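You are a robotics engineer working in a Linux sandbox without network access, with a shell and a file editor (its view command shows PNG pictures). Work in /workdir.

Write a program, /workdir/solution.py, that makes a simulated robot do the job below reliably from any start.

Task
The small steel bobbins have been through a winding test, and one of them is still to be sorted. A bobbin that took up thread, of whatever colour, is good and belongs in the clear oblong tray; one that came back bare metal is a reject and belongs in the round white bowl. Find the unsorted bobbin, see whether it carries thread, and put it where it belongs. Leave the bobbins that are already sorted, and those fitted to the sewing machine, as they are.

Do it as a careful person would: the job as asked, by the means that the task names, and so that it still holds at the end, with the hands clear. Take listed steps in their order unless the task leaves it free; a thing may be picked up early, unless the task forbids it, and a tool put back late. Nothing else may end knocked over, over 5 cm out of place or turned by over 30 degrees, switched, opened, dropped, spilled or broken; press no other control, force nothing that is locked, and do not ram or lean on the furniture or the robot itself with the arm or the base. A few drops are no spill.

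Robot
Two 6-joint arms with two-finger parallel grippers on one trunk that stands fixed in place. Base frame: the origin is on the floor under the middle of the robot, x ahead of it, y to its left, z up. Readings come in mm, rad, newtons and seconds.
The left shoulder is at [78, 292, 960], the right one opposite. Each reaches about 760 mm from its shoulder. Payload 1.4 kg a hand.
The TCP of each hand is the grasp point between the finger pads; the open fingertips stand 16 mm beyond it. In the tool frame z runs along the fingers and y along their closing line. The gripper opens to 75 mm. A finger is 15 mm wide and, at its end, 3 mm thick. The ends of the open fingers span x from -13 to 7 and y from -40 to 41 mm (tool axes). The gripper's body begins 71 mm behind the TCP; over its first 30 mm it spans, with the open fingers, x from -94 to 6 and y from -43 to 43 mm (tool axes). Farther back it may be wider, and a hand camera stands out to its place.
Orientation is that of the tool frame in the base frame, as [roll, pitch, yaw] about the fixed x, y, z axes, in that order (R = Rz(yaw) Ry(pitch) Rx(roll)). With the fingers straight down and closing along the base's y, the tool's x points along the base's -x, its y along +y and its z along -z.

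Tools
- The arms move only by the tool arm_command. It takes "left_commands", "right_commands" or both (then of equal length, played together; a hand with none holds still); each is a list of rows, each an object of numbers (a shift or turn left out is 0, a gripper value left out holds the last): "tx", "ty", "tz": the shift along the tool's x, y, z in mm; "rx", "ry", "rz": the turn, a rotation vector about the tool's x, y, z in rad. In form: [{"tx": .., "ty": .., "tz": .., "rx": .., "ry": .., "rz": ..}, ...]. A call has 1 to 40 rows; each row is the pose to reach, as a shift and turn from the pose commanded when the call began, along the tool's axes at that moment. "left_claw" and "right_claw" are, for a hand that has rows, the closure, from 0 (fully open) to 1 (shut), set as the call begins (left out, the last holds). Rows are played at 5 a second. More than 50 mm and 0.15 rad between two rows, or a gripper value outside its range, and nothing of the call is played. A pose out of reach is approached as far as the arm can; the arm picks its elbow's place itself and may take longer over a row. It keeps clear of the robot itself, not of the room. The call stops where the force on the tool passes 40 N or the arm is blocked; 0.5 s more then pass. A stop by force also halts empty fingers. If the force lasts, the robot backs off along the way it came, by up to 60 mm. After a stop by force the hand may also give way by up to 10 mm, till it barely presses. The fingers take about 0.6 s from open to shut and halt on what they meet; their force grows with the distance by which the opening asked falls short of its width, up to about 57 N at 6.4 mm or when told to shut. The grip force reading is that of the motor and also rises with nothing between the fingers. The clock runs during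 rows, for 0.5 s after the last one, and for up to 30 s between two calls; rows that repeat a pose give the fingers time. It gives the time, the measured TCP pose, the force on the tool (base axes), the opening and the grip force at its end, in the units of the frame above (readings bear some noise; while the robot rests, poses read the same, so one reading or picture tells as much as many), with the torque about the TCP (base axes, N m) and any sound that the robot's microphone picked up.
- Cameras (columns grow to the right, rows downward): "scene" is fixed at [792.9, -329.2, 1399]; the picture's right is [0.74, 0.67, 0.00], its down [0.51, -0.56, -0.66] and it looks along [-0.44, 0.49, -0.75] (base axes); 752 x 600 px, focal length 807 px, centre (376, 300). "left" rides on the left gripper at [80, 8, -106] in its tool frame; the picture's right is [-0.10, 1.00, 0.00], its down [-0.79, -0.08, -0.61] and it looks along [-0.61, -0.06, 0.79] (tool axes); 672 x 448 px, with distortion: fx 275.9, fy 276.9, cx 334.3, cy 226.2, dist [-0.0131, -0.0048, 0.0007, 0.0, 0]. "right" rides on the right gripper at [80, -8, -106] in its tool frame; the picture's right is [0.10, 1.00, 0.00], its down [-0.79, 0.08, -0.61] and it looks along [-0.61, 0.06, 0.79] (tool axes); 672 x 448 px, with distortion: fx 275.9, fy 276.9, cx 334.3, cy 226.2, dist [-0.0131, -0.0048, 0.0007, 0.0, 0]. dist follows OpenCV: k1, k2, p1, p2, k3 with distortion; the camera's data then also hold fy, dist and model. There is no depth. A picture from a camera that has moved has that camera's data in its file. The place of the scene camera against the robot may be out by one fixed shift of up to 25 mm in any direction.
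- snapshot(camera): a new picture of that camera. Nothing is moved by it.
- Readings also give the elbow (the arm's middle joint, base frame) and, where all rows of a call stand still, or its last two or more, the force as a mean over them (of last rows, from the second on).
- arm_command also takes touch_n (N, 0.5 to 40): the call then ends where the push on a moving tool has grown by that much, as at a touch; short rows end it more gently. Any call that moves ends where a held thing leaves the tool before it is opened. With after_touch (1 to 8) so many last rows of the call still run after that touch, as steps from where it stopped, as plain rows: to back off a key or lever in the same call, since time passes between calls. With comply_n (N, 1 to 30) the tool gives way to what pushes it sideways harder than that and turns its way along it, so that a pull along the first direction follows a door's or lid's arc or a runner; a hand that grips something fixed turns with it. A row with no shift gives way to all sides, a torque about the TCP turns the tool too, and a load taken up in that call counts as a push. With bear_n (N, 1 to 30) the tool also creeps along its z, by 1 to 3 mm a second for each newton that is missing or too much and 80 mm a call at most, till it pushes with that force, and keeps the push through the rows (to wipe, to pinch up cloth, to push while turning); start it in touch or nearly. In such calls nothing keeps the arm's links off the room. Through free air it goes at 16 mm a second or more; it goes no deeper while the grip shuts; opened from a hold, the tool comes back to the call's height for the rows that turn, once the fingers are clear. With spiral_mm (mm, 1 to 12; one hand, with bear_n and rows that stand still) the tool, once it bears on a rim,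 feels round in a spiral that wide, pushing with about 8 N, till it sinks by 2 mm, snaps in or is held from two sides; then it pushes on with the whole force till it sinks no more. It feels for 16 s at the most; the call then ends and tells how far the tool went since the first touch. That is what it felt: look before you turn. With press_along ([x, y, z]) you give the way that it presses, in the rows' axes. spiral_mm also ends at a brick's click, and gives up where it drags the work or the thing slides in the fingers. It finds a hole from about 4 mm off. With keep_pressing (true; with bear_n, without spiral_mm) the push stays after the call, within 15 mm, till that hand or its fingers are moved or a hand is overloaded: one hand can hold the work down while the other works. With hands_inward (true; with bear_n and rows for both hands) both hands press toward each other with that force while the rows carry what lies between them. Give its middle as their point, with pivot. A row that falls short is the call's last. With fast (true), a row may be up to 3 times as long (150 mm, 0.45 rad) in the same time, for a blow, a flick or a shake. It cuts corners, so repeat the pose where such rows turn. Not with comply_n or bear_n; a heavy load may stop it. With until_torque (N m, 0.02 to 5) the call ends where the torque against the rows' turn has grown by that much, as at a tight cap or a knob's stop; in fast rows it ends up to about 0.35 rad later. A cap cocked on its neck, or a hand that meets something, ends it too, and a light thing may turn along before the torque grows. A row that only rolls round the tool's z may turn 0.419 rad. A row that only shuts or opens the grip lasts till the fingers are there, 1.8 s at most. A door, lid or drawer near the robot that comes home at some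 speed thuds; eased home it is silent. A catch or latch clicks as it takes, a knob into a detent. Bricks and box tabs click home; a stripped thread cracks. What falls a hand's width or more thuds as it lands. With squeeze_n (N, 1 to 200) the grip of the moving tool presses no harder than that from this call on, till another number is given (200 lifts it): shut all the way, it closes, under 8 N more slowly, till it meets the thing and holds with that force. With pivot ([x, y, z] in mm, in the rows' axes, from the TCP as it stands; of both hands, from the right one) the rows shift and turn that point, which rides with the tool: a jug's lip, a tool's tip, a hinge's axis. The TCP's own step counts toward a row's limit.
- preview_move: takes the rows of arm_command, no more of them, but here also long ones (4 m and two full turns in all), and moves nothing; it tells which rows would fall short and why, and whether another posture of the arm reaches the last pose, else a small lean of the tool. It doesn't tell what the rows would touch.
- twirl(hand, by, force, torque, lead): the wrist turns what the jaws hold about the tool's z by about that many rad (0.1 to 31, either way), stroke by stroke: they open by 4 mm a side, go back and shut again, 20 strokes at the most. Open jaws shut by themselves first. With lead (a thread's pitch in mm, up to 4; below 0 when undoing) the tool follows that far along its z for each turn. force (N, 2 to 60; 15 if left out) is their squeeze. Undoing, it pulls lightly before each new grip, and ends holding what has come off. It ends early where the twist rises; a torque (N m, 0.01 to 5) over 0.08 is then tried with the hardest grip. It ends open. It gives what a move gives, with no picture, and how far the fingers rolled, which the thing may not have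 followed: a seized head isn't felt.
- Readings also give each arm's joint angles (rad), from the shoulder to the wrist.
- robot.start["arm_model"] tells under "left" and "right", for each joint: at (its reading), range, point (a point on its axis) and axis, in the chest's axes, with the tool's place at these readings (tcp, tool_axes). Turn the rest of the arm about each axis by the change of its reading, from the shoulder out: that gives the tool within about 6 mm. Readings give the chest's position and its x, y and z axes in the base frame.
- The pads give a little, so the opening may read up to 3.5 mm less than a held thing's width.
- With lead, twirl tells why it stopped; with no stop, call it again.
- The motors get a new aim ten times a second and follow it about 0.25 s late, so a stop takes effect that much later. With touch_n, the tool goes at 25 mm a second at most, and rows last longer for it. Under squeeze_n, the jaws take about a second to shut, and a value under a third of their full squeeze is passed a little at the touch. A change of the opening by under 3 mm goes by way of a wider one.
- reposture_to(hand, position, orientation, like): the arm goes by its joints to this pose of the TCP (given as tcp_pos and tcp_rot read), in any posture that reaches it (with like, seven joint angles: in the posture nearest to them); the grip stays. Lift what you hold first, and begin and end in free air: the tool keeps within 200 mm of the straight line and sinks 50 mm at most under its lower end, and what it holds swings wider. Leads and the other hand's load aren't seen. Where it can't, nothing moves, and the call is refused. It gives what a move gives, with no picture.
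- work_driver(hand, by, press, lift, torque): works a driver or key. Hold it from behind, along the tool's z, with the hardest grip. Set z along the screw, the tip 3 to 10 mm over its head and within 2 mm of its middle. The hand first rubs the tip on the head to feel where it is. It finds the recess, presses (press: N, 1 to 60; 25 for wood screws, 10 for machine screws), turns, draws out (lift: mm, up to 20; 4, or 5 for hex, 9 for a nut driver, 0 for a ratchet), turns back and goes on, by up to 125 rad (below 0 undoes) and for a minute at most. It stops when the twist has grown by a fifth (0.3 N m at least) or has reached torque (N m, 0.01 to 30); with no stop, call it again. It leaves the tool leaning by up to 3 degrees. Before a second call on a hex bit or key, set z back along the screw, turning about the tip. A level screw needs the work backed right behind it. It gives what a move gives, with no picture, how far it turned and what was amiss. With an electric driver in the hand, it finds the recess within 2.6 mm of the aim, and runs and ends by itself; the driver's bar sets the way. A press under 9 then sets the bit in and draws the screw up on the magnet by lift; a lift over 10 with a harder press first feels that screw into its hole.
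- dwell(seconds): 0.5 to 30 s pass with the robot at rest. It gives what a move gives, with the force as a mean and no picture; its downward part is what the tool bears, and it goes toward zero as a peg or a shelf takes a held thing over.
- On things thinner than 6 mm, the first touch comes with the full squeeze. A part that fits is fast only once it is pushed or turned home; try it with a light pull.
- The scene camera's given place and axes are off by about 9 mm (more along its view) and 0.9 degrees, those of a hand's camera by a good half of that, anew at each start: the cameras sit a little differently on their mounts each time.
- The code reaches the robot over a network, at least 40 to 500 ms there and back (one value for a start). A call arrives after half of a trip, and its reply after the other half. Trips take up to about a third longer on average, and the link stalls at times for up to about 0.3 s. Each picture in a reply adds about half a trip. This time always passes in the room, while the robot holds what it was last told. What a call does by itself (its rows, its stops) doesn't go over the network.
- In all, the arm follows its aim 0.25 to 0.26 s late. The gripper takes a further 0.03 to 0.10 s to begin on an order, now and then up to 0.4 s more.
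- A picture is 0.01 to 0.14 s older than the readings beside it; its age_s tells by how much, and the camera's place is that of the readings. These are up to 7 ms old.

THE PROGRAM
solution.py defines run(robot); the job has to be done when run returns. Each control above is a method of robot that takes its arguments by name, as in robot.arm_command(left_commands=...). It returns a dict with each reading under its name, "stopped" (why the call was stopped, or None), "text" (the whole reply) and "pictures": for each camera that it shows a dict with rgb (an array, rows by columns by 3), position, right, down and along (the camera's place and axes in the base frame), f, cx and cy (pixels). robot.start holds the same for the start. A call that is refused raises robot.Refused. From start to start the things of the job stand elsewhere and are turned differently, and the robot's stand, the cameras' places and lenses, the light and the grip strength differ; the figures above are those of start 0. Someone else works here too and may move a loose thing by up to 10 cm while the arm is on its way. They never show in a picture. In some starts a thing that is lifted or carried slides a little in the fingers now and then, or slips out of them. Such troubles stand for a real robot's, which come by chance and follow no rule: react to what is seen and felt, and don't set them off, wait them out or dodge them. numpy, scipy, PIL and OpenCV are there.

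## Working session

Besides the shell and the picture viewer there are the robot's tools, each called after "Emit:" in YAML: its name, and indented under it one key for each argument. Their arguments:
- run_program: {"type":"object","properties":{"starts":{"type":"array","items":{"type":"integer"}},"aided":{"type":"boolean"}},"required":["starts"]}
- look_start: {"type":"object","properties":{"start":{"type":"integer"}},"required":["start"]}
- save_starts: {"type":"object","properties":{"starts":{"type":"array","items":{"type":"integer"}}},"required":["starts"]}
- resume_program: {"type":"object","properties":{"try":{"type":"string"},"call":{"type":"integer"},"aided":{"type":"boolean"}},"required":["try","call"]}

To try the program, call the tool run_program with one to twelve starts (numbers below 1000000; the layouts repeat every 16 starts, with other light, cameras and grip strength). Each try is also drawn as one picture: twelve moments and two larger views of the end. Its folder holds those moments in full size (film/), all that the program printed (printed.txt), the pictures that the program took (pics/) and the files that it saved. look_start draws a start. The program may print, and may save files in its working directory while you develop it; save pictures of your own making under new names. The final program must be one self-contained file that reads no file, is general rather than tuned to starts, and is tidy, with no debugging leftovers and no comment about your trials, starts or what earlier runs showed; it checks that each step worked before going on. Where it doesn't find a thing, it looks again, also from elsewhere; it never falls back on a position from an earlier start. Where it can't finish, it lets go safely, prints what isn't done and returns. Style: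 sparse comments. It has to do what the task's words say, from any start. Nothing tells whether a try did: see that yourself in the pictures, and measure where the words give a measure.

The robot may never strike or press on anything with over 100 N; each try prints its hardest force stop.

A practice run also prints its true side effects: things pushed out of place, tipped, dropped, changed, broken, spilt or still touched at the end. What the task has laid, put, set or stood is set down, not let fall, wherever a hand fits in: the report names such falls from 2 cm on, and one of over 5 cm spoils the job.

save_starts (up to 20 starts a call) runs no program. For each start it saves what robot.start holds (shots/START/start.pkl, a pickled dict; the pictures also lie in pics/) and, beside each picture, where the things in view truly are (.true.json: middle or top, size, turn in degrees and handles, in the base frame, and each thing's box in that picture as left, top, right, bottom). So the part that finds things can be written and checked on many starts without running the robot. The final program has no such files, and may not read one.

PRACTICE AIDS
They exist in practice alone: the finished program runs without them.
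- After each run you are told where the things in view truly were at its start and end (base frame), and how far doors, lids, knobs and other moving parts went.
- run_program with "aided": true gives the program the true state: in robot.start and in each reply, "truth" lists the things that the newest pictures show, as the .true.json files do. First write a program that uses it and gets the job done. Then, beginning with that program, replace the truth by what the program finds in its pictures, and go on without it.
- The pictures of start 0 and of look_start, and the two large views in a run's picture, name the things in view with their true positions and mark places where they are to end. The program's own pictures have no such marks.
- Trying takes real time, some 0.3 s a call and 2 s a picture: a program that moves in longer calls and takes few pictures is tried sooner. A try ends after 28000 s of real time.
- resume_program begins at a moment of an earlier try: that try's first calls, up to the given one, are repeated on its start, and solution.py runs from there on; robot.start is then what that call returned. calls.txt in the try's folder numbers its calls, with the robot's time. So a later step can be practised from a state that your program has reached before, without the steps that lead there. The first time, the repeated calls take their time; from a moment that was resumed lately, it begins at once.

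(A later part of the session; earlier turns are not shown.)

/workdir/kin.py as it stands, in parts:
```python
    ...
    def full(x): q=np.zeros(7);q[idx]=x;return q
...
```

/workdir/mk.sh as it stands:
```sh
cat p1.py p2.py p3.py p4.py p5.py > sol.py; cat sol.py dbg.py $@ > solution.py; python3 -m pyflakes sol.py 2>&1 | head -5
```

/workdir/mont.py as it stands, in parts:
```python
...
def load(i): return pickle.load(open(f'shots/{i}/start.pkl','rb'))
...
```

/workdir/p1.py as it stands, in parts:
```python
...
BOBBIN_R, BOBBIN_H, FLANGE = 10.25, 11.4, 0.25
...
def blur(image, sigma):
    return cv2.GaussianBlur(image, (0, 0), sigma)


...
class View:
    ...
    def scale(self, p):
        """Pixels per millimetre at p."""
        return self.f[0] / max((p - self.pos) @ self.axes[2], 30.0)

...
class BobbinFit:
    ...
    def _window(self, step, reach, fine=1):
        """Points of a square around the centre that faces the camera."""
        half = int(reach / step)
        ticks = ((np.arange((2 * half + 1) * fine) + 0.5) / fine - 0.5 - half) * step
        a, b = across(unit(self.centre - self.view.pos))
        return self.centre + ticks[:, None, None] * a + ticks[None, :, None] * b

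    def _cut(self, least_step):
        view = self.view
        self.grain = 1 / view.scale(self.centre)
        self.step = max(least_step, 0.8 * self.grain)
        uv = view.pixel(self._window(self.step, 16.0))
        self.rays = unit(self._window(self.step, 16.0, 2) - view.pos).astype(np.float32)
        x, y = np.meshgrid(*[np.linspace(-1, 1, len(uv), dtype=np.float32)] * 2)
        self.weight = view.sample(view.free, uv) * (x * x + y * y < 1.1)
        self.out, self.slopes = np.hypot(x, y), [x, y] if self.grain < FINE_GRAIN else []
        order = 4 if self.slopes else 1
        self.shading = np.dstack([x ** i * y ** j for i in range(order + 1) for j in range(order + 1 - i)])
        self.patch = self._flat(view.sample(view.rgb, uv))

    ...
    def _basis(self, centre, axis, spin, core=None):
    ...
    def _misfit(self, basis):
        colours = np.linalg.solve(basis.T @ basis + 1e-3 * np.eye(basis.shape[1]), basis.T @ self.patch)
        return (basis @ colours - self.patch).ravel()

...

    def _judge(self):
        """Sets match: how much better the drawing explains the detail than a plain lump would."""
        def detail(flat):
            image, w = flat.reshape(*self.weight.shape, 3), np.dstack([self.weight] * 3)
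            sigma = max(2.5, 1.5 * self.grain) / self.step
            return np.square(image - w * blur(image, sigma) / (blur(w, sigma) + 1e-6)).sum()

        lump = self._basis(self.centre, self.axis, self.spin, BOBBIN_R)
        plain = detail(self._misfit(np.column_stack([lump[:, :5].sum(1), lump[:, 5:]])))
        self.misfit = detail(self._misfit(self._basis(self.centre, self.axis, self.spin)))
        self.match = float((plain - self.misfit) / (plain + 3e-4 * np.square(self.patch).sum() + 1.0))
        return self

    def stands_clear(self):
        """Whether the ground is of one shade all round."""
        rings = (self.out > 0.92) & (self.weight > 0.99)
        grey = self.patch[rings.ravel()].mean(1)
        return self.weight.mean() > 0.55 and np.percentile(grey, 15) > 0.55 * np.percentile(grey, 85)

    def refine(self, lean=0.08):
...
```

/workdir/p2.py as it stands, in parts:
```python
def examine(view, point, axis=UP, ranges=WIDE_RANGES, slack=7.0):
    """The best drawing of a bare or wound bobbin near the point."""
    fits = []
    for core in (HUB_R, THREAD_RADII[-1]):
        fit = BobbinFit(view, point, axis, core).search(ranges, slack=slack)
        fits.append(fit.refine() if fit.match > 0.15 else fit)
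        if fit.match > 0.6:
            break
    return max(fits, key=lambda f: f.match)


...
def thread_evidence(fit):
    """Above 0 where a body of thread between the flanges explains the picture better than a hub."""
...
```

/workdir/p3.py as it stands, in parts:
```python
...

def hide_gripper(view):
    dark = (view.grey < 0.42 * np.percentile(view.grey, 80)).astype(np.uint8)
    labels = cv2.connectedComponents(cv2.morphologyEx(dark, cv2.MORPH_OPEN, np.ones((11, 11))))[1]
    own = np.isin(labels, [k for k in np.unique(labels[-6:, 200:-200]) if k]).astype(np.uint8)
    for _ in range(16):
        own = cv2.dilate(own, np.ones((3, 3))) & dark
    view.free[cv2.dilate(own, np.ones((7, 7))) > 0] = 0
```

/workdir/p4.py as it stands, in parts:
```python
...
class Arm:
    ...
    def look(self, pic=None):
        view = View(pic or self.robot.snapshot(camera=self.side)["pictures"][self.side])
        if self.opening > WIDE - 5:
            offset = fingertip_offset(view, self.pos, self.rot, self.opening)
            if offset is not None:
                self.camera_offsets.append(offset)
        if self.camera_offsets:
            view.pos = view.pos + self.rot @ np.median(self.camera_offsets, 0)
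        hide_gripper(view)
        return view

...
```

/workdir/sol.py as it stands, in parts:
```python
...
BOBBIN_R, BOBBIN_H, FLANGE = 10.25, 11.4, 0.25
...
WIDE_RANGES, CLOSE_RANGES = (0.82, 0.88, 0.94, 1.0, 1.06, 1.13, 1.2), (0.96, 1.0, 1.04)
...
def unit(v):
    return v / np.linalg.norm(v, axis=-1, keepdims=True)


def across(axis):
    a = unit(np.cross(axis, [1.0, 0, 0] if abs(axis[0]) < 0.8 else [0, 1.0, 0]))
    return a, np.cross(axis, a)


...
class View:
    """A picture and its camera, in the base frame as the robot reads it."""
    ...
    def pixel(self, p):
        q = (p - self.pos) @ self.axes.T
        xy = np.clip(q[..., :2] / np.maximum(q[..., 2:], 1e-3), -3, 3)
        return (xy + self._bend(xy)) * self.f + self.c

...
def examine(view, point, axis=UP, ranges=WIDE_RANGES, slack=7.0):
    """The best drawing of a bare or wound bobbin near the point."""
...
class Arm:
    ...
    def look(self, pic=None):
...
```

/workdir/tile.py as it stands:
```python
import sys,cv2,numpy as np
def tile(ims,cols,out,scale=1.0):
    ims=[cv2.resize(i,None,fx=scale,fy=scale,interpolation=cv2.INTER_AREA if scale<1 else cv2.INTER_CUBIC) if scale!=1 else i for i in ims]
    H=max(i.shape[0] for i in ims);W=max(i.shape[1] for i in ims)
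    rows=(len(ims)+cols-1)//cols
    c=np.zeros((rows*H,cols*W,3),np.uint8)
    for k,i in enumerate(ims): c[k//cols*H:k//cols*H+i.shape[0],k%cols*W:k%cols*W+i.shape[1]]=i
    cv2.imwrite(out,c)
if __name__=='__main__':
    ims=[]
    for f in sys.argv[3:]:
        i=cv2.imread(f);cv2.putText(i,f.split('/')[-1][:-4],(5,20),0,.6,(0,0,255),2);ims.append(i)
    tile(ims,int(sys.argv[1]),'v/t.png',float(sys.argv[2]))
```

View /workdir/v/t.png

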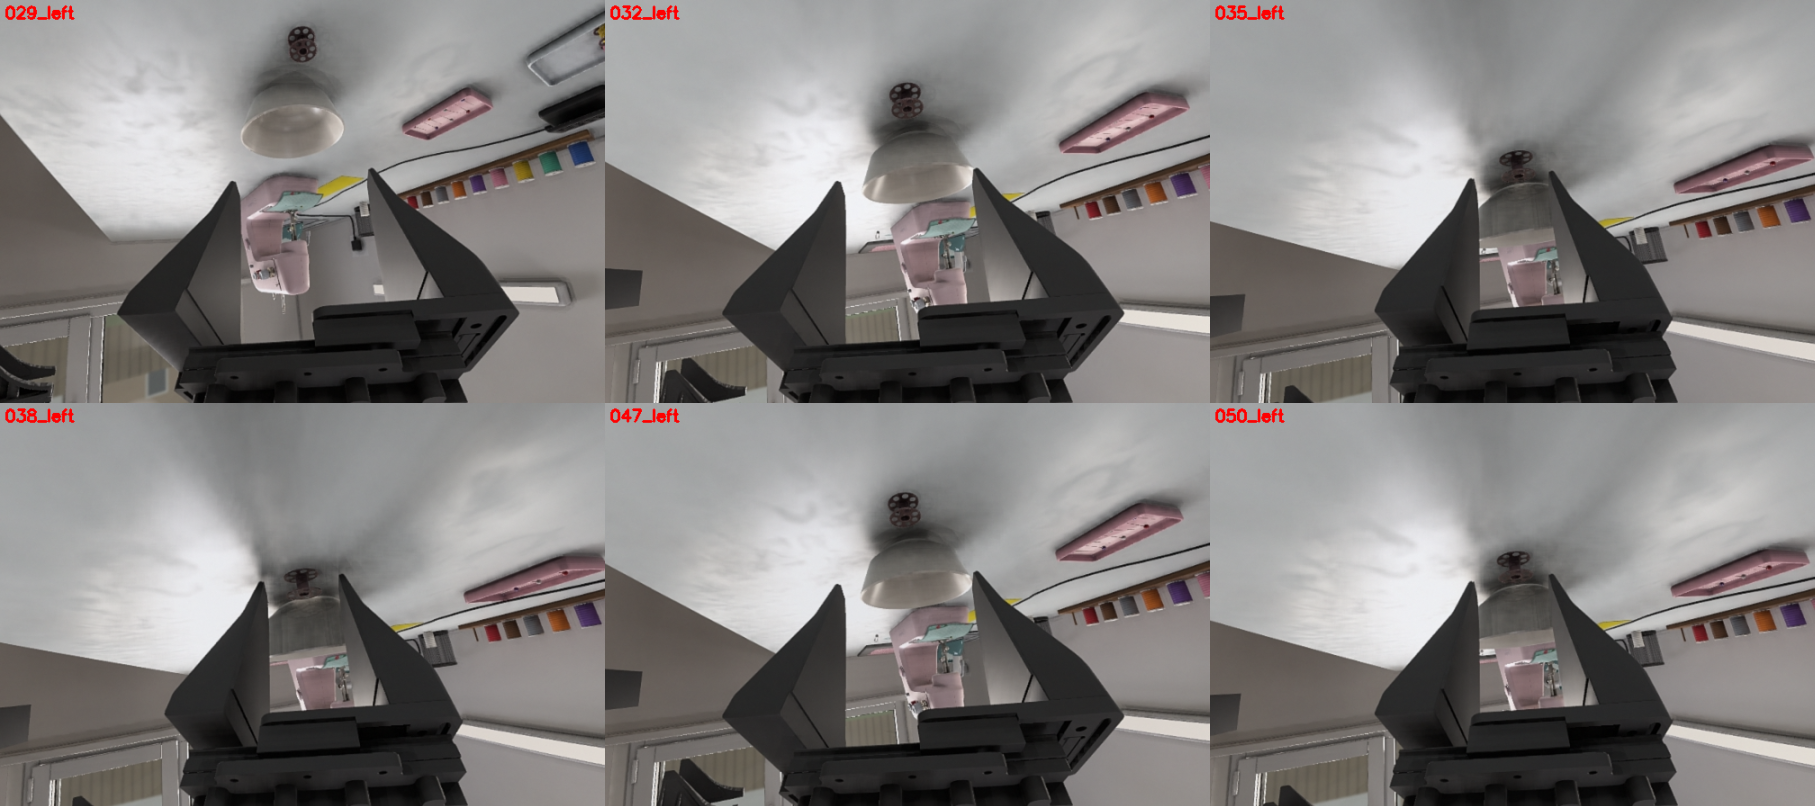

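```bash
cd /workdir && export OMP_NUM_THREADS=1 OPENBLAS_NUM_THREADS=1 && cat > rl.py <<'E'
"""replay helper: views of a run with tcp pose and opening"""
import cv2,json,glob,re,pickle,sys
exec(open('sol.py').read())
from tile import tile
S0=pickle.load(open('shots/0/start.pkl','rb'))
def mount(side):
    p=S0['pictures'][side];R=Rotation.from_euler('xyz',S0[side+'_tcp_rot']).as_matrix()
    return (np.array(p['position'])-S0[side+'_tcp_pos'])@R, np.array([p['right'],p['down'],p['along']])@R
def views(run):
    files=[f for f in sorted(glob.glob(f'runs/{run}/pics/*.png'))]
    log=open(f'runs/{run}/full.txt').read().splitlines()
    op={'left':75.,'right':75.};snaps=[];since=[]
    for k,l in enumerate(log):
        m=re.match(r'\s+#(\d+) ([lr]) t.* o(-?[\d.]+)',l)
        if m: op['left' if m[2]=='l' else 'right']=float(m[3])
        m=re.match(r'\s+#(\d+) snap (\w+)',l)
        if m: snaps.append((int(m[1]),m[2],op.get(m[2]),log[k+1:k+3]))
    seq=[(0,f.split('_')[-1][:-4],75.,[]) for f in files[:3]]+snaps
    arms={}
    for s in ('left','right'):
        a=Arm.__new__(Arm);a.side=s;a.camera_offsets=[];a.load=None;arms[s]=a
    for f,(n,cam,o,after) in zip(files,seq):
        assert cam in f,(f,cam)
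        pic=json.load(open(f[:-4]+'.json'));pic['rgb']=cv2.imread(f)[:,:,::-1].copy()
        if cam=='scene': yield n,cam,None,View(pic),after;continue
        a=arms[cam];t,A=mount(cam)
        a.rot=np.array([pic['right'],pic['down'],pic['along']]).T@A;a.pos=np.array(pic['position'])-a.rot@t;a.opening=o
        yield n,cam,copy.copy(a),a.look(pic),after
def crop(v,p,r=60,z=3,mask=True,fit=None):
    im=v.rgb.astype(np.uint8)[:,:,::-1].copy()
    if mask: im[...,0]=np.where(v.free>0,im[...,0],160)
    uv=v.pixel(p);c=np.round(uv)
    im=cv2.resize(cv2.getRectSubPix(im,(2*r+1,2*r+1),tuple(c)),None,fx=z,fy=z,interpolation=cv2.INTER_CUBIC)
    if fit:
        a,b=across(fit.axis);t=np.linspace(0,2*np.pi,24)
        for h in(-1,1):
            for q in v.pixel(fit.centre+h*5.5*fit.axis+BOBBIN_R*(np.outer(np.cos(t),a)+np.outer(np.sin(t),b))):
                cv2.circle(im,tuple(((q-c+r+.5)*z).astype(int).tolist()),1,(0,255,0),-1)
    return im
E
cat > t16.py <<'E'
from rl import *
ims=[]
for n,cam,a,v,after in views('014_start1'):
    if n in(22,24,27,29,35,38,44,47,50,53):
        f=examine(v,np.array([562.4,50.1,743.5]),unit(np.array([0.076,-0.016,1])),CLOSE_RANGES,9.0)
        print(n,f.centre.round(1),f.axis.round(3),round(f.match,2),f.core,round(f.weight.mean(),2),len(a.camera_offsets),np.median(a.camera_offsets,0).round(1))
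        ims.append(crop(v,f.centre,fit=f))
    if n>53:break
tile(ims,5,'v/t.png')
E
python3 t16.py
```

```text
22 [563.1  49.7 743.9] [ 0.078 -0.017  0.997] 0.81 3.45 0.83 2 [-0.8 -1.   2.9]
24 [566.2  48.4 747.2] [ 0.072 -0.02   0.997] 0.83 3.45 0.83 3 [-0.8 -1.1  3. ]
27 [568.3  42.9 747.1] [ 0.076 -0.016  0.997] 0.05 3.45 0.65 3 [-0.8 -1.1  3. ]
29 [570.7  46.2 747. ] [ 0.076 -0.029  0.997] 0.5 3.45 0.65 3 [-0.8 -1.1  3. ]
35 [564.5  46.  747.8] [ 0.077 -0.014  0.997] 0.81 3.45 0.83 5 [-0.8 -1.1  2.9]
38 [567.3  45.5 748. ] [ 0.072 -0.016  0.997] 0.64 3.45 0.62 5 [-0.8 -1.1  2.9]
44 [564.3  46.  747.3] [ 0.073 -0.014  0.997] 0.83 3.45 0.83 7 [-0.8 -1.1  3. ]
47 [566.7  31.8 738.1] [ 0.099 -0.022  0.995] 0.21 9.0 0.28 7 [-0.8 -1.1  3. ]
53 [563.5  48.6 738.1] [0.078 0.014 0.997] 0.75 3.45 0.83 9 [-0.9 -1.   3. ]
```

View /workdir/v/t.png

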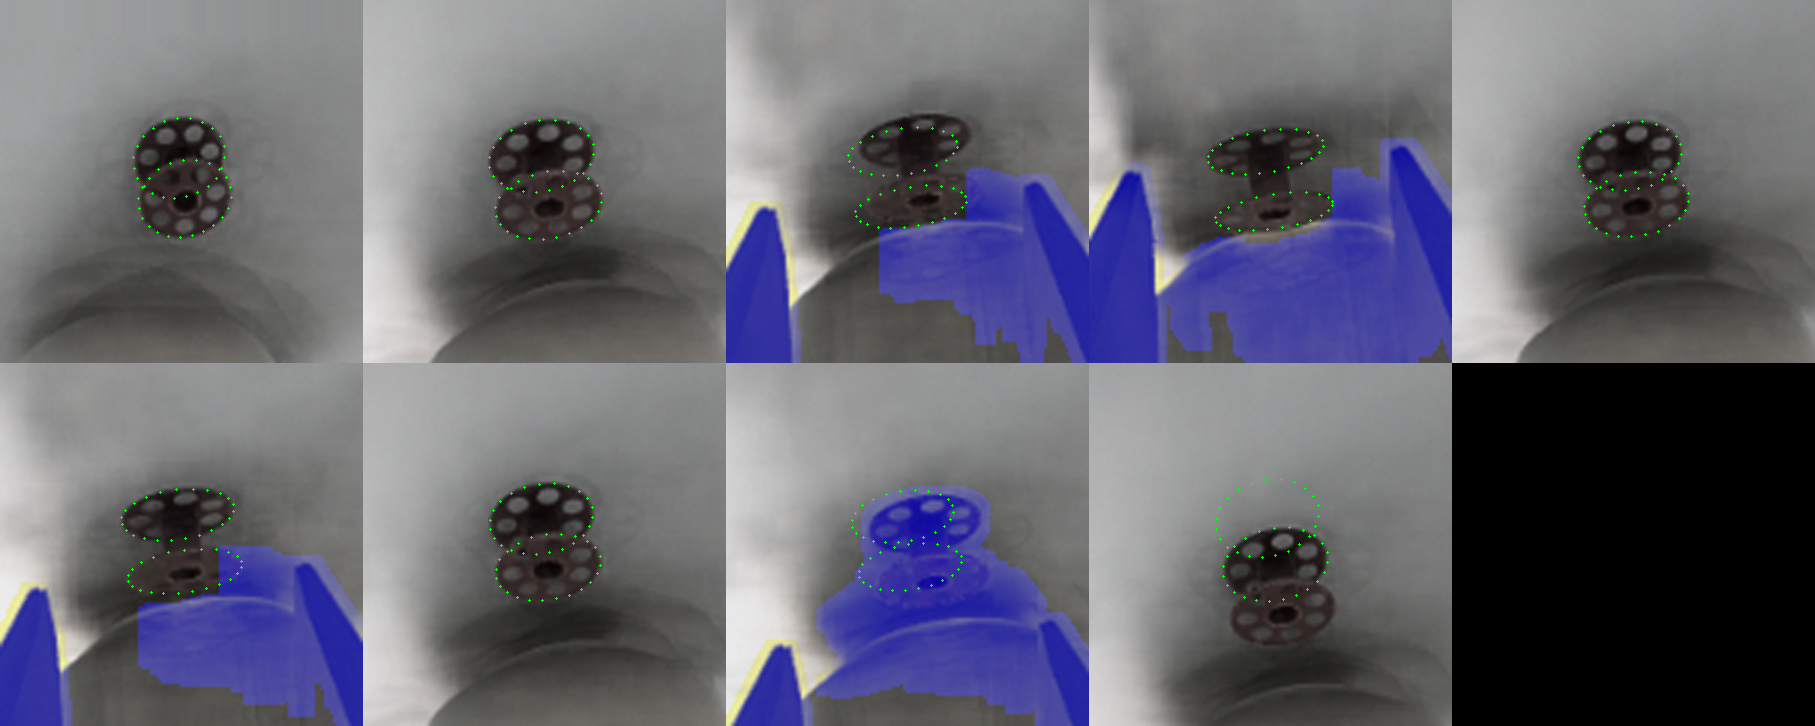

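```bash
cd /workdir && export OMP_NUM_THREADS=1 OPENBLAS_NUM_THREADS=1 && cat > t17.py <<'E'
from rl import *
FINGER=np.array([(7,-0.5,17),(7,4.5,17),(-8,-0.5,17),(-92,-0.5,-50),(7,19,-22),(7,38,-52),(7,10,-75),(-92,-0.5,-75)],float)
BODY=np.array([(x,y,z) for x,z in((-94,-58),(7,-58),(25,-85)) for y in(-50,50)],float)
ims=[]
for run,ns in(('013_start35',(3,8,14,27,36,44)),):
  for n,cam,a,v,after in views(run):
    if n in ns:
        im=v.rgb.astype(np.uint8)[:,:,::-1].copy()
        im=(255*(im/255.)**0.6).astype(np.uint8)
        for P in [(FINGER+[0,a.opening/2,0])*[1,s,1] for s in(-1,1)]+[BODY]:
            uv=v.pixel(a.pos+P@a.rot.T)
            cv2.polylines(im,[cv2.convexHull(np.round(uv).astype(np.int32))],True,(0,255,0),1)
            for k,q in enumerate(uv): cv2.putText(im,str(k),tuple(int(x) for x in q),0,.35,(0,0,255))
        ims.append(im[140:,60:640])
tile(ims,3,'v/t.png',1.1)
E
python3 t17.py
```

```text
(no output)
```

View /workdir/v/t.png

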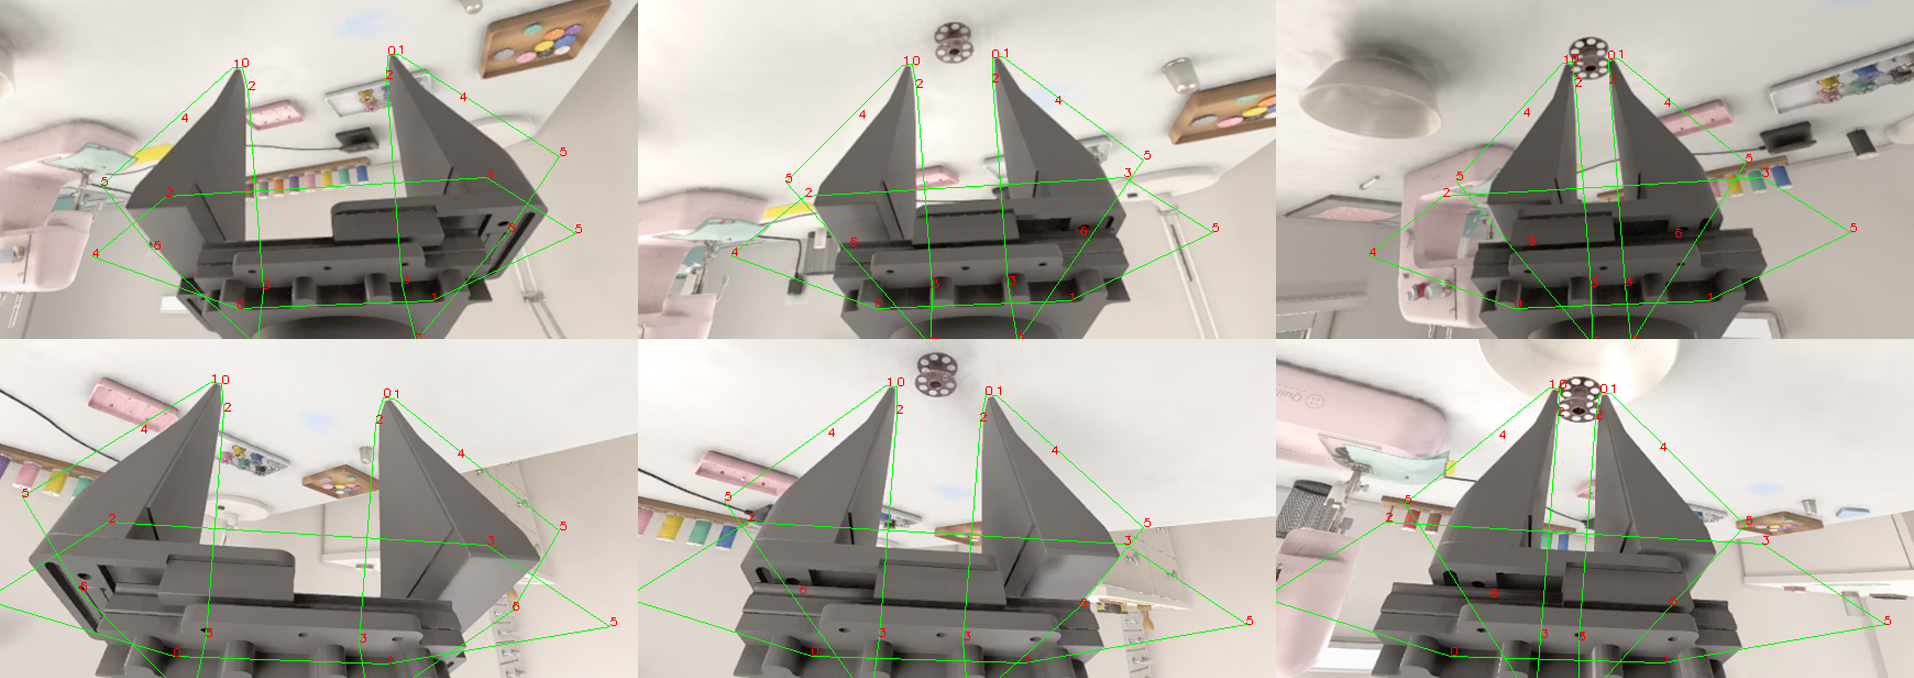

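```bash
cd /workdir && export OMP_NUM_THREADS=1 OPENBLAS_NUM_THREADS=1 && python3 - <<'E'
s=open('p3.py').read()
old=s[s.index("def hide_gripper"):]
new='''def hide_gripper(view, tcp, rot, opening):
    finger = np.array([(7, -1, 18), (7, 5, 18), (-8, -1, 18), (-92, -1, -50), (3, 37, -58), (-92, 70, -63)])
    finger = finger + [0, opening / 2, 0]
    body = np.array([(3, 52, -63), (3, -52, -63), (-150, 130, -63), (-150, -130, -63)])
    for part in (finger, finger * [1, -1, 1], body):
        cv2.fillConvexPoly(view.free, cv2.convexHull(np.round(view.pixel(tcp + part @ rot.T)).astype(np.int32)), 0)


'''
open('p3.py','w').write(s.replace(old,new))
s=open('p4.py').read()
s=s.replace("hide_gripper(view)","hide_gripper(view, self.pos, self.rot, self.opening)")
open('p4.py','w').write(s)
s=open('p1.py').read()
s=s.replace('''    def _cut(self, least_step):
        view = self.view
        self.grain = 1 / view.scale(self.centre)
        self.step = max(least_step, 0.8 * self.grain)
        uv = view.pixel(self._window(self.step, 16.0))
        self.rays = unit(self._window(self.step, 16.0, 2) - view.pos).astype(np.float32)
''','''    def _cut(self, least_step, reach=16.0):
        view = self.view
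        self.grain = 1 / view.scale(self.centre)
        self.step = max(least_step, 0.8 * self.grain)
        uv = view.pixel(self._window(self.step, reach))
        self.rays = unit(self._window(self.step, reach, 2) - view.pos).astype(np.float32)
''')
old=s[s.index("    def _judge(self):"):s.index("    def stands_clear")]
new='''    def _detail(self, basis):
        """The fine detail that this basis leaves unexplained."""
        image, w = self._misfit(basis).reshape(*self.weight.shape, 3), np.dstack([self.weight] * 3)
        sigma = max(2.5, 1.5 * self.grain) / self.step
        return np.square(image - w * blur(image, sigma) / (blur(w, sigma) + 1e-6)).sum()

    def _judge(self):
        """Sets match: how much better the drawing explains the detail than a plain lump would."""
        lump = self._basis(self.centre, self.axis, self.spin, BOBBIN_R)
        plain = self._detail(np.column_stack([lump[:, :5].sum(1), lump[:, 5:]]))
        self.misfit = self._detail(self._basis(self.centre, self.axis, self.spin))
        self.match = float((plain - self.misfit) / (plain + 3e-4 * np.square(self.patch).sum() + 1.0))
        return self

    def pair_flanges(self):
        """Refines the fit, and tries it a flange higher and lower, as a real flange fits either drawn one."""
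        self.refine()._cut(0.7, 27.0)
        centres = self.centre + np.outer([0, 1, -1], (BOBBIN_H - 2 * FLANGE) * self.axis)
        best = np.argmin([self._detail(self._basis(c, self.axis, self.spin)) for c in centres])
        self.centre = centres[best]
        return self.refine()

'''
s=s.replace(old,new)
open('p1.py','w').write(s)
s=open('p2.py').read()
s=s.replace("fits.append(fit.refine() if fit.match > 0.15 else fit)","fits.append(fit.pair_flanges() if fit.match > 0.15 else fit)")
open('p2.py','w').write(s)
E
sh mk.sh 2>/dev/null >/dev/null
cat > t16.py <<'E'
from rl import *
import time
ims=[]
for n,cam,a,v,after in views('014_start1'):
    if n>=22 and cam!='scene':
        t=time.time()
        f=examine(v,np.array([563.4,49.1,741.5]),unit(np.array([0.076,-0.016,1])),CLOSE_RANGES,9.0)
        print(n,f.centre.round(1),f.axis.round(3),round(f.match,2),f.core,round(f.weight.mean(),2),round(a.pos[2]),round(time.time()-t,1), round(thread_evidence(f),2))
        if a.pos[2]<830: ims.append(crop(v,f.centre,fit=f,z=2))
tile(ims,7,'v/t.png')
E
python3 t16.py
```

```text
22 [563.   49.8 744.1] [ 0.078 -0.017  0.997] 0.79 3.45 0.83 869 0.6 -0.52
24 [566.2  48.5 747.3] [ 0.074 -0.018  0.997] 0.82 3.45 0.83 817 0.4 -0.59
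27 [568.8  49.1 748.2] [ 0.074 -0.013  0.997] 0.41 3.45 0.83 772 1.5 -0.17
29 [570.9  45.3 746.6] [ 0.08  -0.023  0.997] 0.31 3.45 0.83 762 0.6 -0.19
31 [562.4  48.9 749. ] [ 0.074 -0.015  0.997] 0.8 3.45 0.83 874 0.4 -0.41
33 [562.3  49.9 747.9] [ 0.073 -0.022  0.997] 0.8 3.45 0.82 864 0.4 -0.56
35 [564.5  45.8 747.6] [ 0.074 -0.015  0.997] 0.82 3.45 0.83 816 0.6 -0.67
38 [567.2  46.2 748.4] [ 0.072 -0.011  0.997] 0.41 3.45 0.83 774 1.3 -0.2
40 [561.7  47.8 749.4] [ 0.079 -0.027  0.997] 0.73 3.45 0.83 867 0.4 -0.39
42 [561.6  49.9 748.2] [ 0.074 -0.022  0.997] 0.8 3.45 0.82 871 0.4 -0.5
44 [564.3  46.  747.2] [ 0.072 -0.015  0.997] 0.83 3.45 0.83 818 0.4 -0.59
47 [566.9  45.6 748. ] [ 0.071 -0.013  0.997] 0.55 3.45 0.83 782 1.8 -0.25
49 [561.5  47.5 748.8] [ 0.071 -0.018  0.997] 0.81 3.45 0.83 869 0.5 -0.49
51 [561.9  49.9 747.5] [ 0.075 -0.026  0.997] 0.81 3.45 0.82 870 0.5 -0.56
53 [565.1  46.3 746.8] [ 0.076 -0.014  0.997] 0.8 3.45 0.83 816 0.7 -0.54
56 [567.6  45.6 747.6] [ 0.073 -0.013  0.997] 0.54 3.45 0.83 783 2.2 -0.24
58 [562.3  48.2 749. ] [ 0.072 -0.018  0.997] 0.81 3.45 0.83 869 0.5 -0.44
60 [561.9  50.3 748.2] [ 0.073 -0.025  0.997] 0.77 3.45 0.82 871 0.5 -0.45
62 [565.2  46.5 746.8] [ 0.07  -0.019  0.997] 0.8 3.45 0.83 816 0.6 -0.54
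65 [568.4  47.5 747.9] [ 0.08  -0.011  0.997] 0.37 3.45 0.83 771 1.3 -0.18
67 [568.1  52.3 750.7] [ 0.076 -0.016  0.997] 0.11 3.45 0.81 764 1.1 -0.11
69 [562.1  48.4 749.2] [ 0.073 -0.017  0.997] 0.8 3.45 0.83 869 0.5 -0.41
71 [561.9  50.  747.7] [ 0.074 -0.021  0.997] 0.79 3.45 0.82 871 0.3 -0.49
73 [564.6  45.7 747.2] [ 0.076 -0.015  0.997] 0.8 3.45 0.83 816 0.8 -0.52
76 [568.1  46.9 748.2] [ 0.066 -0.009  0.998] 0.41 3.45 0.83 773 1.8 -0.16
78 [569.7  43.9 747. ] [ 0.086 -0.026  0.996] 0.26 3.45 0.83 764 0.7 -0.13
80 [562.2  47.7 749.3] [ 0.071 -0.019  0.997] 0.8 3.45 0.83 867 0.4 -0.36
82 [561.6  50.  748.4] [ 0.078 -0.028  0.997] 0.77 3.45 0.82 873 0.3 -0.47
84 [564.6  46.1 746.8] [ 0.076 -0.015  0.997] 0.83 3.45 0.83 818 0.7 -0.67
87 [567.3  45.2 747.7] [ 0.07  -0.019  0.997] 0.53 3.45 0.83 782 1.5 -0.25
89 [561.3  47.8 748.6] [ 0.072 -0.017  0.997] 0.83 3.45 0.83 870 0.6 -0.54
91 [561.9  50.1 747.6] [ 0.075 -0.03   0.997] 0.78 3.45 0.82 870 0.4 -0.49
93 [564.7  46.  747.3] [ 0.075 -0.018  0.997] 0.83 3.45 0.83 817 0.4 -0.6
96 [567.5  45.6 747.7] [ 0.076 -0.014  0.997] 0.5 3.45 0.83 779 1.6 -0.25
98 [561.6  47.8 749.1] [ 0.075 -0.017  0.997] 0.82 3.45 0.83 871 0.4 -0.49
100 [562.   49.8 748. ] [ 0.074 -0.022  0.997] 0.81 3.45 0.82 870 0.3 -0.57
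102 [564.6  46.2 746.9] [ 0.072 -0.013  0.997] 0.79 3.45 0.83 816 0.8 -0.5
105 [567.8  45.8 747.8] [ 0.069 -0.013  0.998] 0.37 3.45 0.83 771 1.6 -0.2
107 [569.2  43.3 747. ] [ 0.086 -0.028  0.996] 0.25 3.45 0.83 762 0.8 -0.14
109 [562.3  47.7 749.5] [ 0.073 -0.016  0.997] 0.81 3.45 0.83 868 0.4 -0.45
111 [562.2  49.1 747.2] [ 0.066 -0.024  0.998] 0.78 3.45 0.82 869 0.4 -0.47
113 [564.4  45.9 747.3] [ 0.073 -0.014  0.997] 0.83 3.45 0.83 820 0.4 -0.66
116 [567.3  45.7 748. ] [ 0.073 -0.016  0.997] 0.55 3.45 0.83 782 1.7 -0.28
118 [561.9  48.  748.7] [ 0.074 -0.021  0.997] 0.81 3.45 0.83 869 0.4 -0.46
120 [562.   50.3 747.9] [ 0.07  -0.027  0.997] 0.8 3.45 0.82 870 0.4 -0.52
122 [564.9  46.7 747. ] [ 0.073 -0.014  0.997] 0.81 3.45 0.83 817 0.6 -0.6
127 [567.8  46.7 748. ] [ 0.071 -0.003  0.997] 0.43 3.45 0.83 777 1.8 -0.2
```

View /workdir/v/t.png

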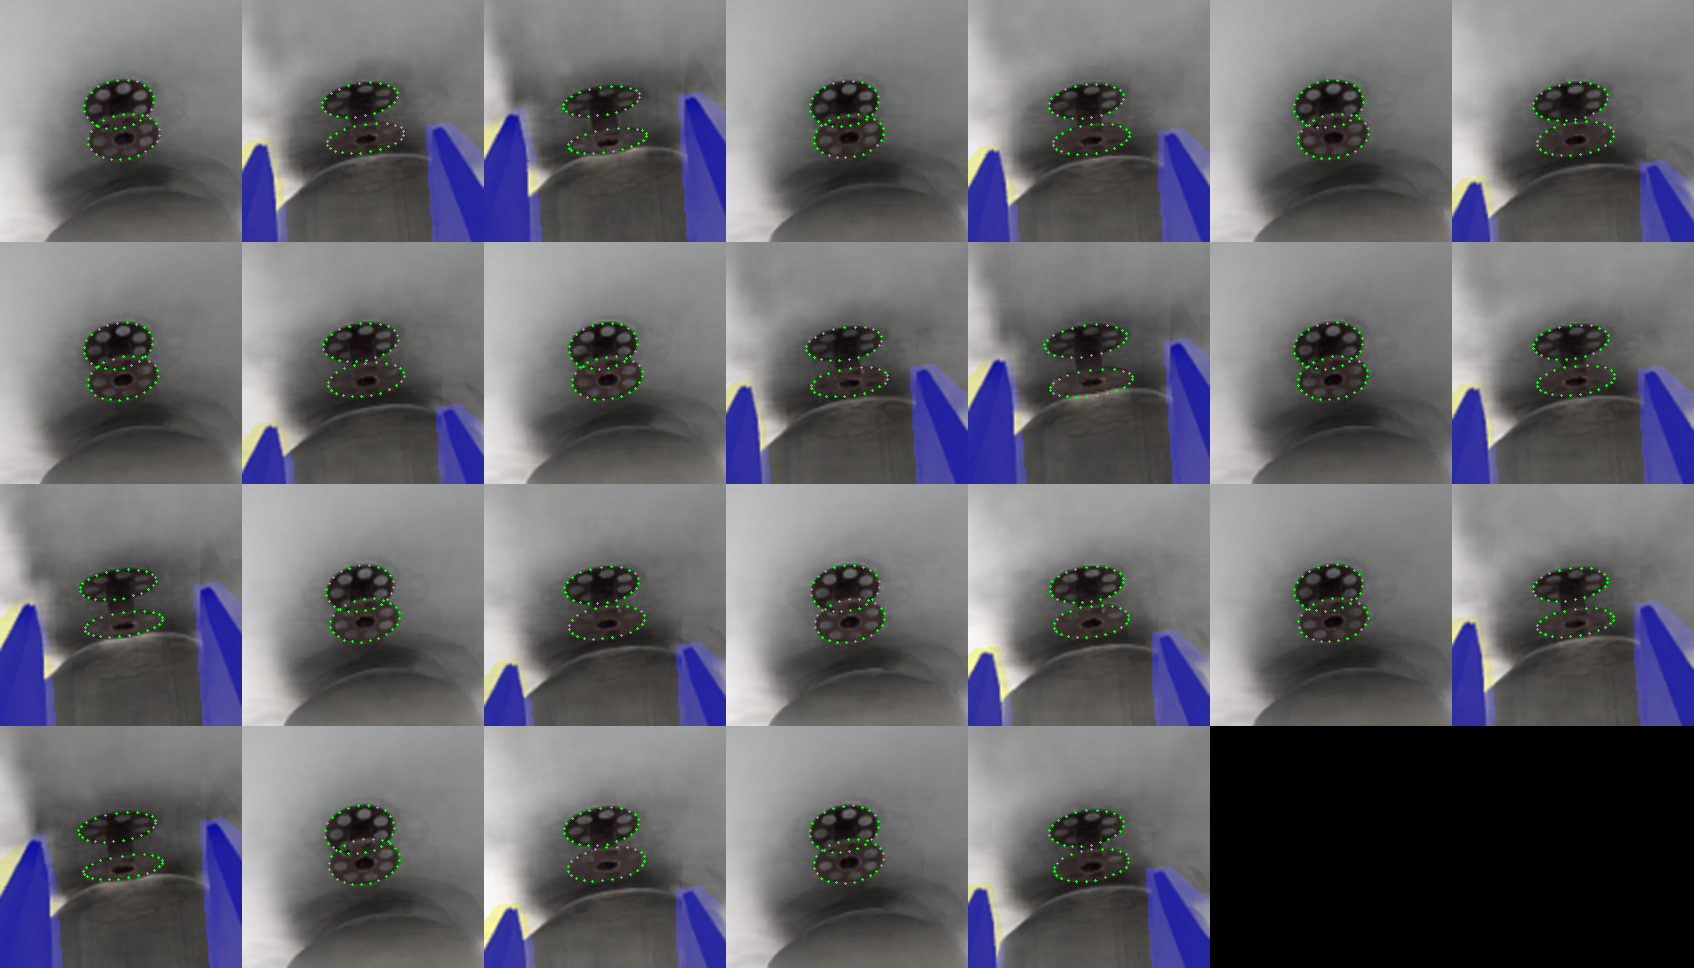

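```bash
cd /workdir && sed -n 24,120p runs/014_start16/full.txt | cut -c1-150; echo ======; grep -n -B6 "Looking" runs/014_start9/full.txt | cut -c1-250
```

```text
  #12 r t30.4 pos[424.0, 111.3, 775.0] F[-7.7, -9.5, 0.4] o19.5   err [-0.8  0.7  1.3] tilt 23
  #13 r t32.6 pos[424.6, 111.1, 830.7] F[-0.2, 0.5, -1.1] o19.5   err [ 1.3 -0.9 -3. ] tilt 23
  #14 r t35.5 pos[557.3, -89.9, 847.4] F[-7.6, -3.3, -1.4] o19.5   err [ 2.3 -0.6 13.7] tilt 22
  #15 snap right
   find bowl [578.2 -75.2 793.4] [-0.02  0.01] [579.  -75.5 756.4]
  #16 r t37.9 pos[575.8, -49.0, 835.2] F[-7.4, -3.7, 1.2] o19.5  right hand out of reach, approached as far as the arm can: row 3 (row 3: the arm can'
left_tcp_pos: [269.5, 365.3, 970.6]
left_tcp_rot: [3.135, 0.098, -2.859]
left_force: [2.2, 0.8, 1.4]
left_wrist_torque: [0.05, -0.03, 0.0]
left_opening: 75.0
left_grasp_force: 0.0
left_joint a err [-1.6 -2.8  1.5] tilt 22
Looking again: the right hand did not get there
> let_go
  #17 r t41.5 pos[420.9, 113.3, 826.3] F[3.8, 3.9, -0.2] o19.5   err [-2.5  1.2 -7.4] tilt 22
> set_down
  #18 r t43.3 pos[422.7, 112.7, 784.2] F[1.3, 1.3, 1.2] o19.5   err [-0.7  0.6  2.5] tilt 22
  #19 r t44.7 pos[421.4, 111.9, 774.9] F[1.8, 2.5, 3.1] o19.5   err [-2.  -0.2 -5.8] tilt 22
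  #20 r t46.2 pos[422.9, 112.8, 774.8] F[-1.7, -2.1, 2.0] o19.5   err [-0.5  0.7  3.4] tilt 22
  #21 r t48.0 pos[422.5, 113.8, 774.8] F[-0.9, -0.9, 1.4] o26.6   err [-0.4  1.   0. ] tilt 22
  #22 r t50.2 pos[424.7, 115.4, 843.4] F[-2.4, -2.1, -0.6] o26.6   err [ 2.2  1.6 -1.4] tilt 22
  #23 r t51.8 pos[420.1, 110.9, 860.9] F[0.3, -0.5, -2.8] o26.6   err [-2.6 -2.2 -9.1] tilt 22
  #24 snap right
   find bowl -
   fit loose_bobbin [426.5 115.8 759.6] [-0.041 -0.012  0.999] 0.88 3.45
  #25 r t55.8 pos[424.3, 113.9, 865.4] F[6.6, 6.4, -0.2] o74.6   err [-1.5 -1.4 -4.6] tilt 25
  #26 snap right
   find bowl -
   fit loose_bobbin [427.  115.5 760.1] [-0.044 -0.031  0.999] 0.88 3.45
   find bowl -
  #27 r t67.3 pos[425.5, 114.6, 833.8] F[3.4, 3.9, 1.1] o74.6   err [0.7 1.6 4.9] tilt 25
  #28 snap right
   fit track [426.3 114.4 760.2] [-0.022 -0.024  0.999] 0.9 3.45
  #29 r t69.9 pos[424.8, 114.3, 831.8] F[1.2, 1.3, 0.7] o53.5   err [-0.7 -0.3 -2. ] tilt 26
  #30 r t72.2 pos[421.7, 111.1, 786.6] F[2.8, 4.1, 0.7] o44.6   err [-2.2 -0.6 -7.3] tilt 26
  #31 r t73.6 pos[421.7, 110.2, 789.2] F[-0.4, 0.0, -2.7] o41.7   err [-2.2 -1.5 -4.7] tilt 26
  #32 r t75.0 pos[423.8, 113.5, 793.8] F[4.0, 4.5, -2.7] o41.7   err [-0.1  1.8 -0.1] tilt 26
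  #33 snap right
   fit track [425.3 113.1 761.8] [-0.03  -0.03   0.999] 0.9 3.45
> grasp
  #34 r t77.6 pos[422.6, 111.5, 779.0] F[-0.2, 0.5, 1.2] o41.7   err [-0.3  1.1  3.5] tilt 26
  #35 snap right
   fit track [424.2 112.5 760.8] [-0.024 -0.021  0.999] 0.84 3.45
  #36 r t79.9 pos[422.3, 111.8, 778.9] F[0.6, -0.6, 1.6] o41.7   err [0.5 2.  4.3] tilt 26
  #37 snap right
   fit track [424.  113.  760.8] [-0.023 -0.021  1.   ] 0.84 3.45
  #38 r t82.3 pos[422.4, 111.6, 778.7] F[-5.5, -7.3, 1.9] o41.7   err [0.8 1.4 4.1] tilt 26
  #39 snap right
   fit track [424.2 112.7 761. ] [-0.024 -0.021  0.999] 0.84 3.45
Looking again: the fingers do not come round the bobbin
> let_go
  #40 r t85.8 pos[422.7, 110.9, 871.5] F[-0.5, -0.4, -1.6] o41.7   err [ 0.3 -0.7  1.5] tilt 26
  #41 snap right
   find bowl -
   fit loose_bobbin [427.4 115.4 760.6] [-0.042 -0.026  0.999] 0.88 3.45
  #42 r t90.0 pos[427.4, 115.5, 872.3] F[-6.4, -6.7, -1.2] o75.0   err [ 0.1 -0.1  2.3] tilt 25
  #43 snap right
   find bowl -
   fit loose_bobbin [427.8 114.7 758.9] [-0.04  -0.024  0.999] 0.86 3.45
   find bowl -
  #44 r t104.7 pos[423.0, 110.2, 824.6] F[1.6, 2.9, -1.7] o75.0   err [-2.5 -2.  -3. ] tilt 25
  #45 snap right
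   fit track [426.7 113.5 761.4] [-0.027 -0.026  0.999] 0.89 3.45
  #46 r t107.4 pos[422.9, 109.9, 824.8] F[-4.6, -3.8, -1.0] o53.8   err [-0.1 -0.3  0.2] tilt 25
  #47 r t109.0 pos[424.6, 113.2, 797.3] F[0.0, 0.5, 2.3] o41.9   err [0.1 2.2 2.2] tilt 25
  #48 snap right
   fit track [425.1 113.3 760.4] [-0.03  -0.024  0.999] 0.9 3.45
> grasp
  #49 r t111.7 pos[421.7, 110.2, 774.2] F[-0.4, -1.3, 1.8] o41.8   err [-1.2 -0.6  0. ] tilt 25
  #50 snap right
   fit track [424.  112.6 760.8] [-0.026 -0.019  0.999] 0.82 3.45
  #51 r t114.5 pos[421.9, 109.2, 775.5] F[2.1, 3.3, 0.0] o19.6   err [ 0.2 -1.   1.3] tilt 24
  #52 r t116.8 pos[421.3, 110.0, 832.1] F[-4.2, -4.3, -2.5] o19.3   err [-0.5 -0.1 -2.1] tilt 24
> deliver
  #53 r t120.7 pos[579.9, -75.3, 845.1] F[-8.0, -3.3, -0.5] o19.3   err [ 4.2  1.6 10.9] tilt 25
  #54 snap right
   find bowl [576.6 -75.5 792.6] [-0.07 -0.03] [579.1 -74.5 755.7]
  #55 r t123.7 pos[575.0, -75.3, 814.9] F[-2.7, -0.4, 1.2] o19.3   err [-0.9  0.6 -3.8] tilt 25
  #56 snap right
   find bowl [576.  -74.6 793.3] [-0.03  0.02] [577.3 -75.2 756.3]
> set_down
  #57 r t126.9 pos[572.3, -75.4, 780.2] F[-2.6, -1.3, 1.4] o19.3   err [-1.8  1.2 -3.2] tilt 25
  #58 r t128.3 pos[572.0, -77.3, 779.7] F[2.8, 0.7, -1.7] o19.3   err [-2.1 -0.7 -3.7] tilt 25
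  #59 r t129.8 pos[573.6, -76.1, 775.6] F[2.6, 0.9, 1.3] o19.3   err [-0.5  0.5 -0.6] tilt 25
  #60 r t131.2 pos[575.4, -76.4, 775.7] F[-6.6, -2.7, 0.5] o19.3   err [1.3 0.2 3.6] tilt 25
  #61 r t133.0 pos[576.4, -75.5, 779.0] F[-0.1, -0.4, -0.1] o26.7   err [1.  0.9 3.3] tilt 25
  #62 r t135.2 pos[578.6, -74.8, 849.3] F[-1.4, 0.1, -2.9] o26.7   err [2.2 0.7 0.3] tilt 25
> arrived
  #63 r t136.6 pos[571.1, -79.6, 849.3] F[-9.0, -3.2, -2.7] o74.7   err [-0.7 -2.  -1.7] tilt 25
  #64 snap right
   find bowl [578.1 -74.4 794.3] [-0.03  0.  ] [579.2 -74.5 757.3]
Done: the bobbin is in the bowl.
  #65 r t140.6 pos[573.8, -78.3, 891.3] F[8.5, 3.4, 1.8] o74.7   err [ 2.7  1.3 11.3] tilt 25
  #66 r t144.8 pos[274.2, -362.0, 975.5] F[2.5, -0.6, 1.2] o74.7   err [ 4.2 -2.   5.5] tilt 5
======
27-left_tcp_rot: [-3.14, 0.087, -2.868]
28-left_force: [1.3, 1.2, 0.6]
29-left_wrist_torque: [0.02, 0.09, -0.04]
30-left_opening: 75.0
31-left_grasp_force: 0.1
32-left_joint  err [ 80.5 -25.   -6.6] tilt 49
33:Looking again: the right hand did not get there
```

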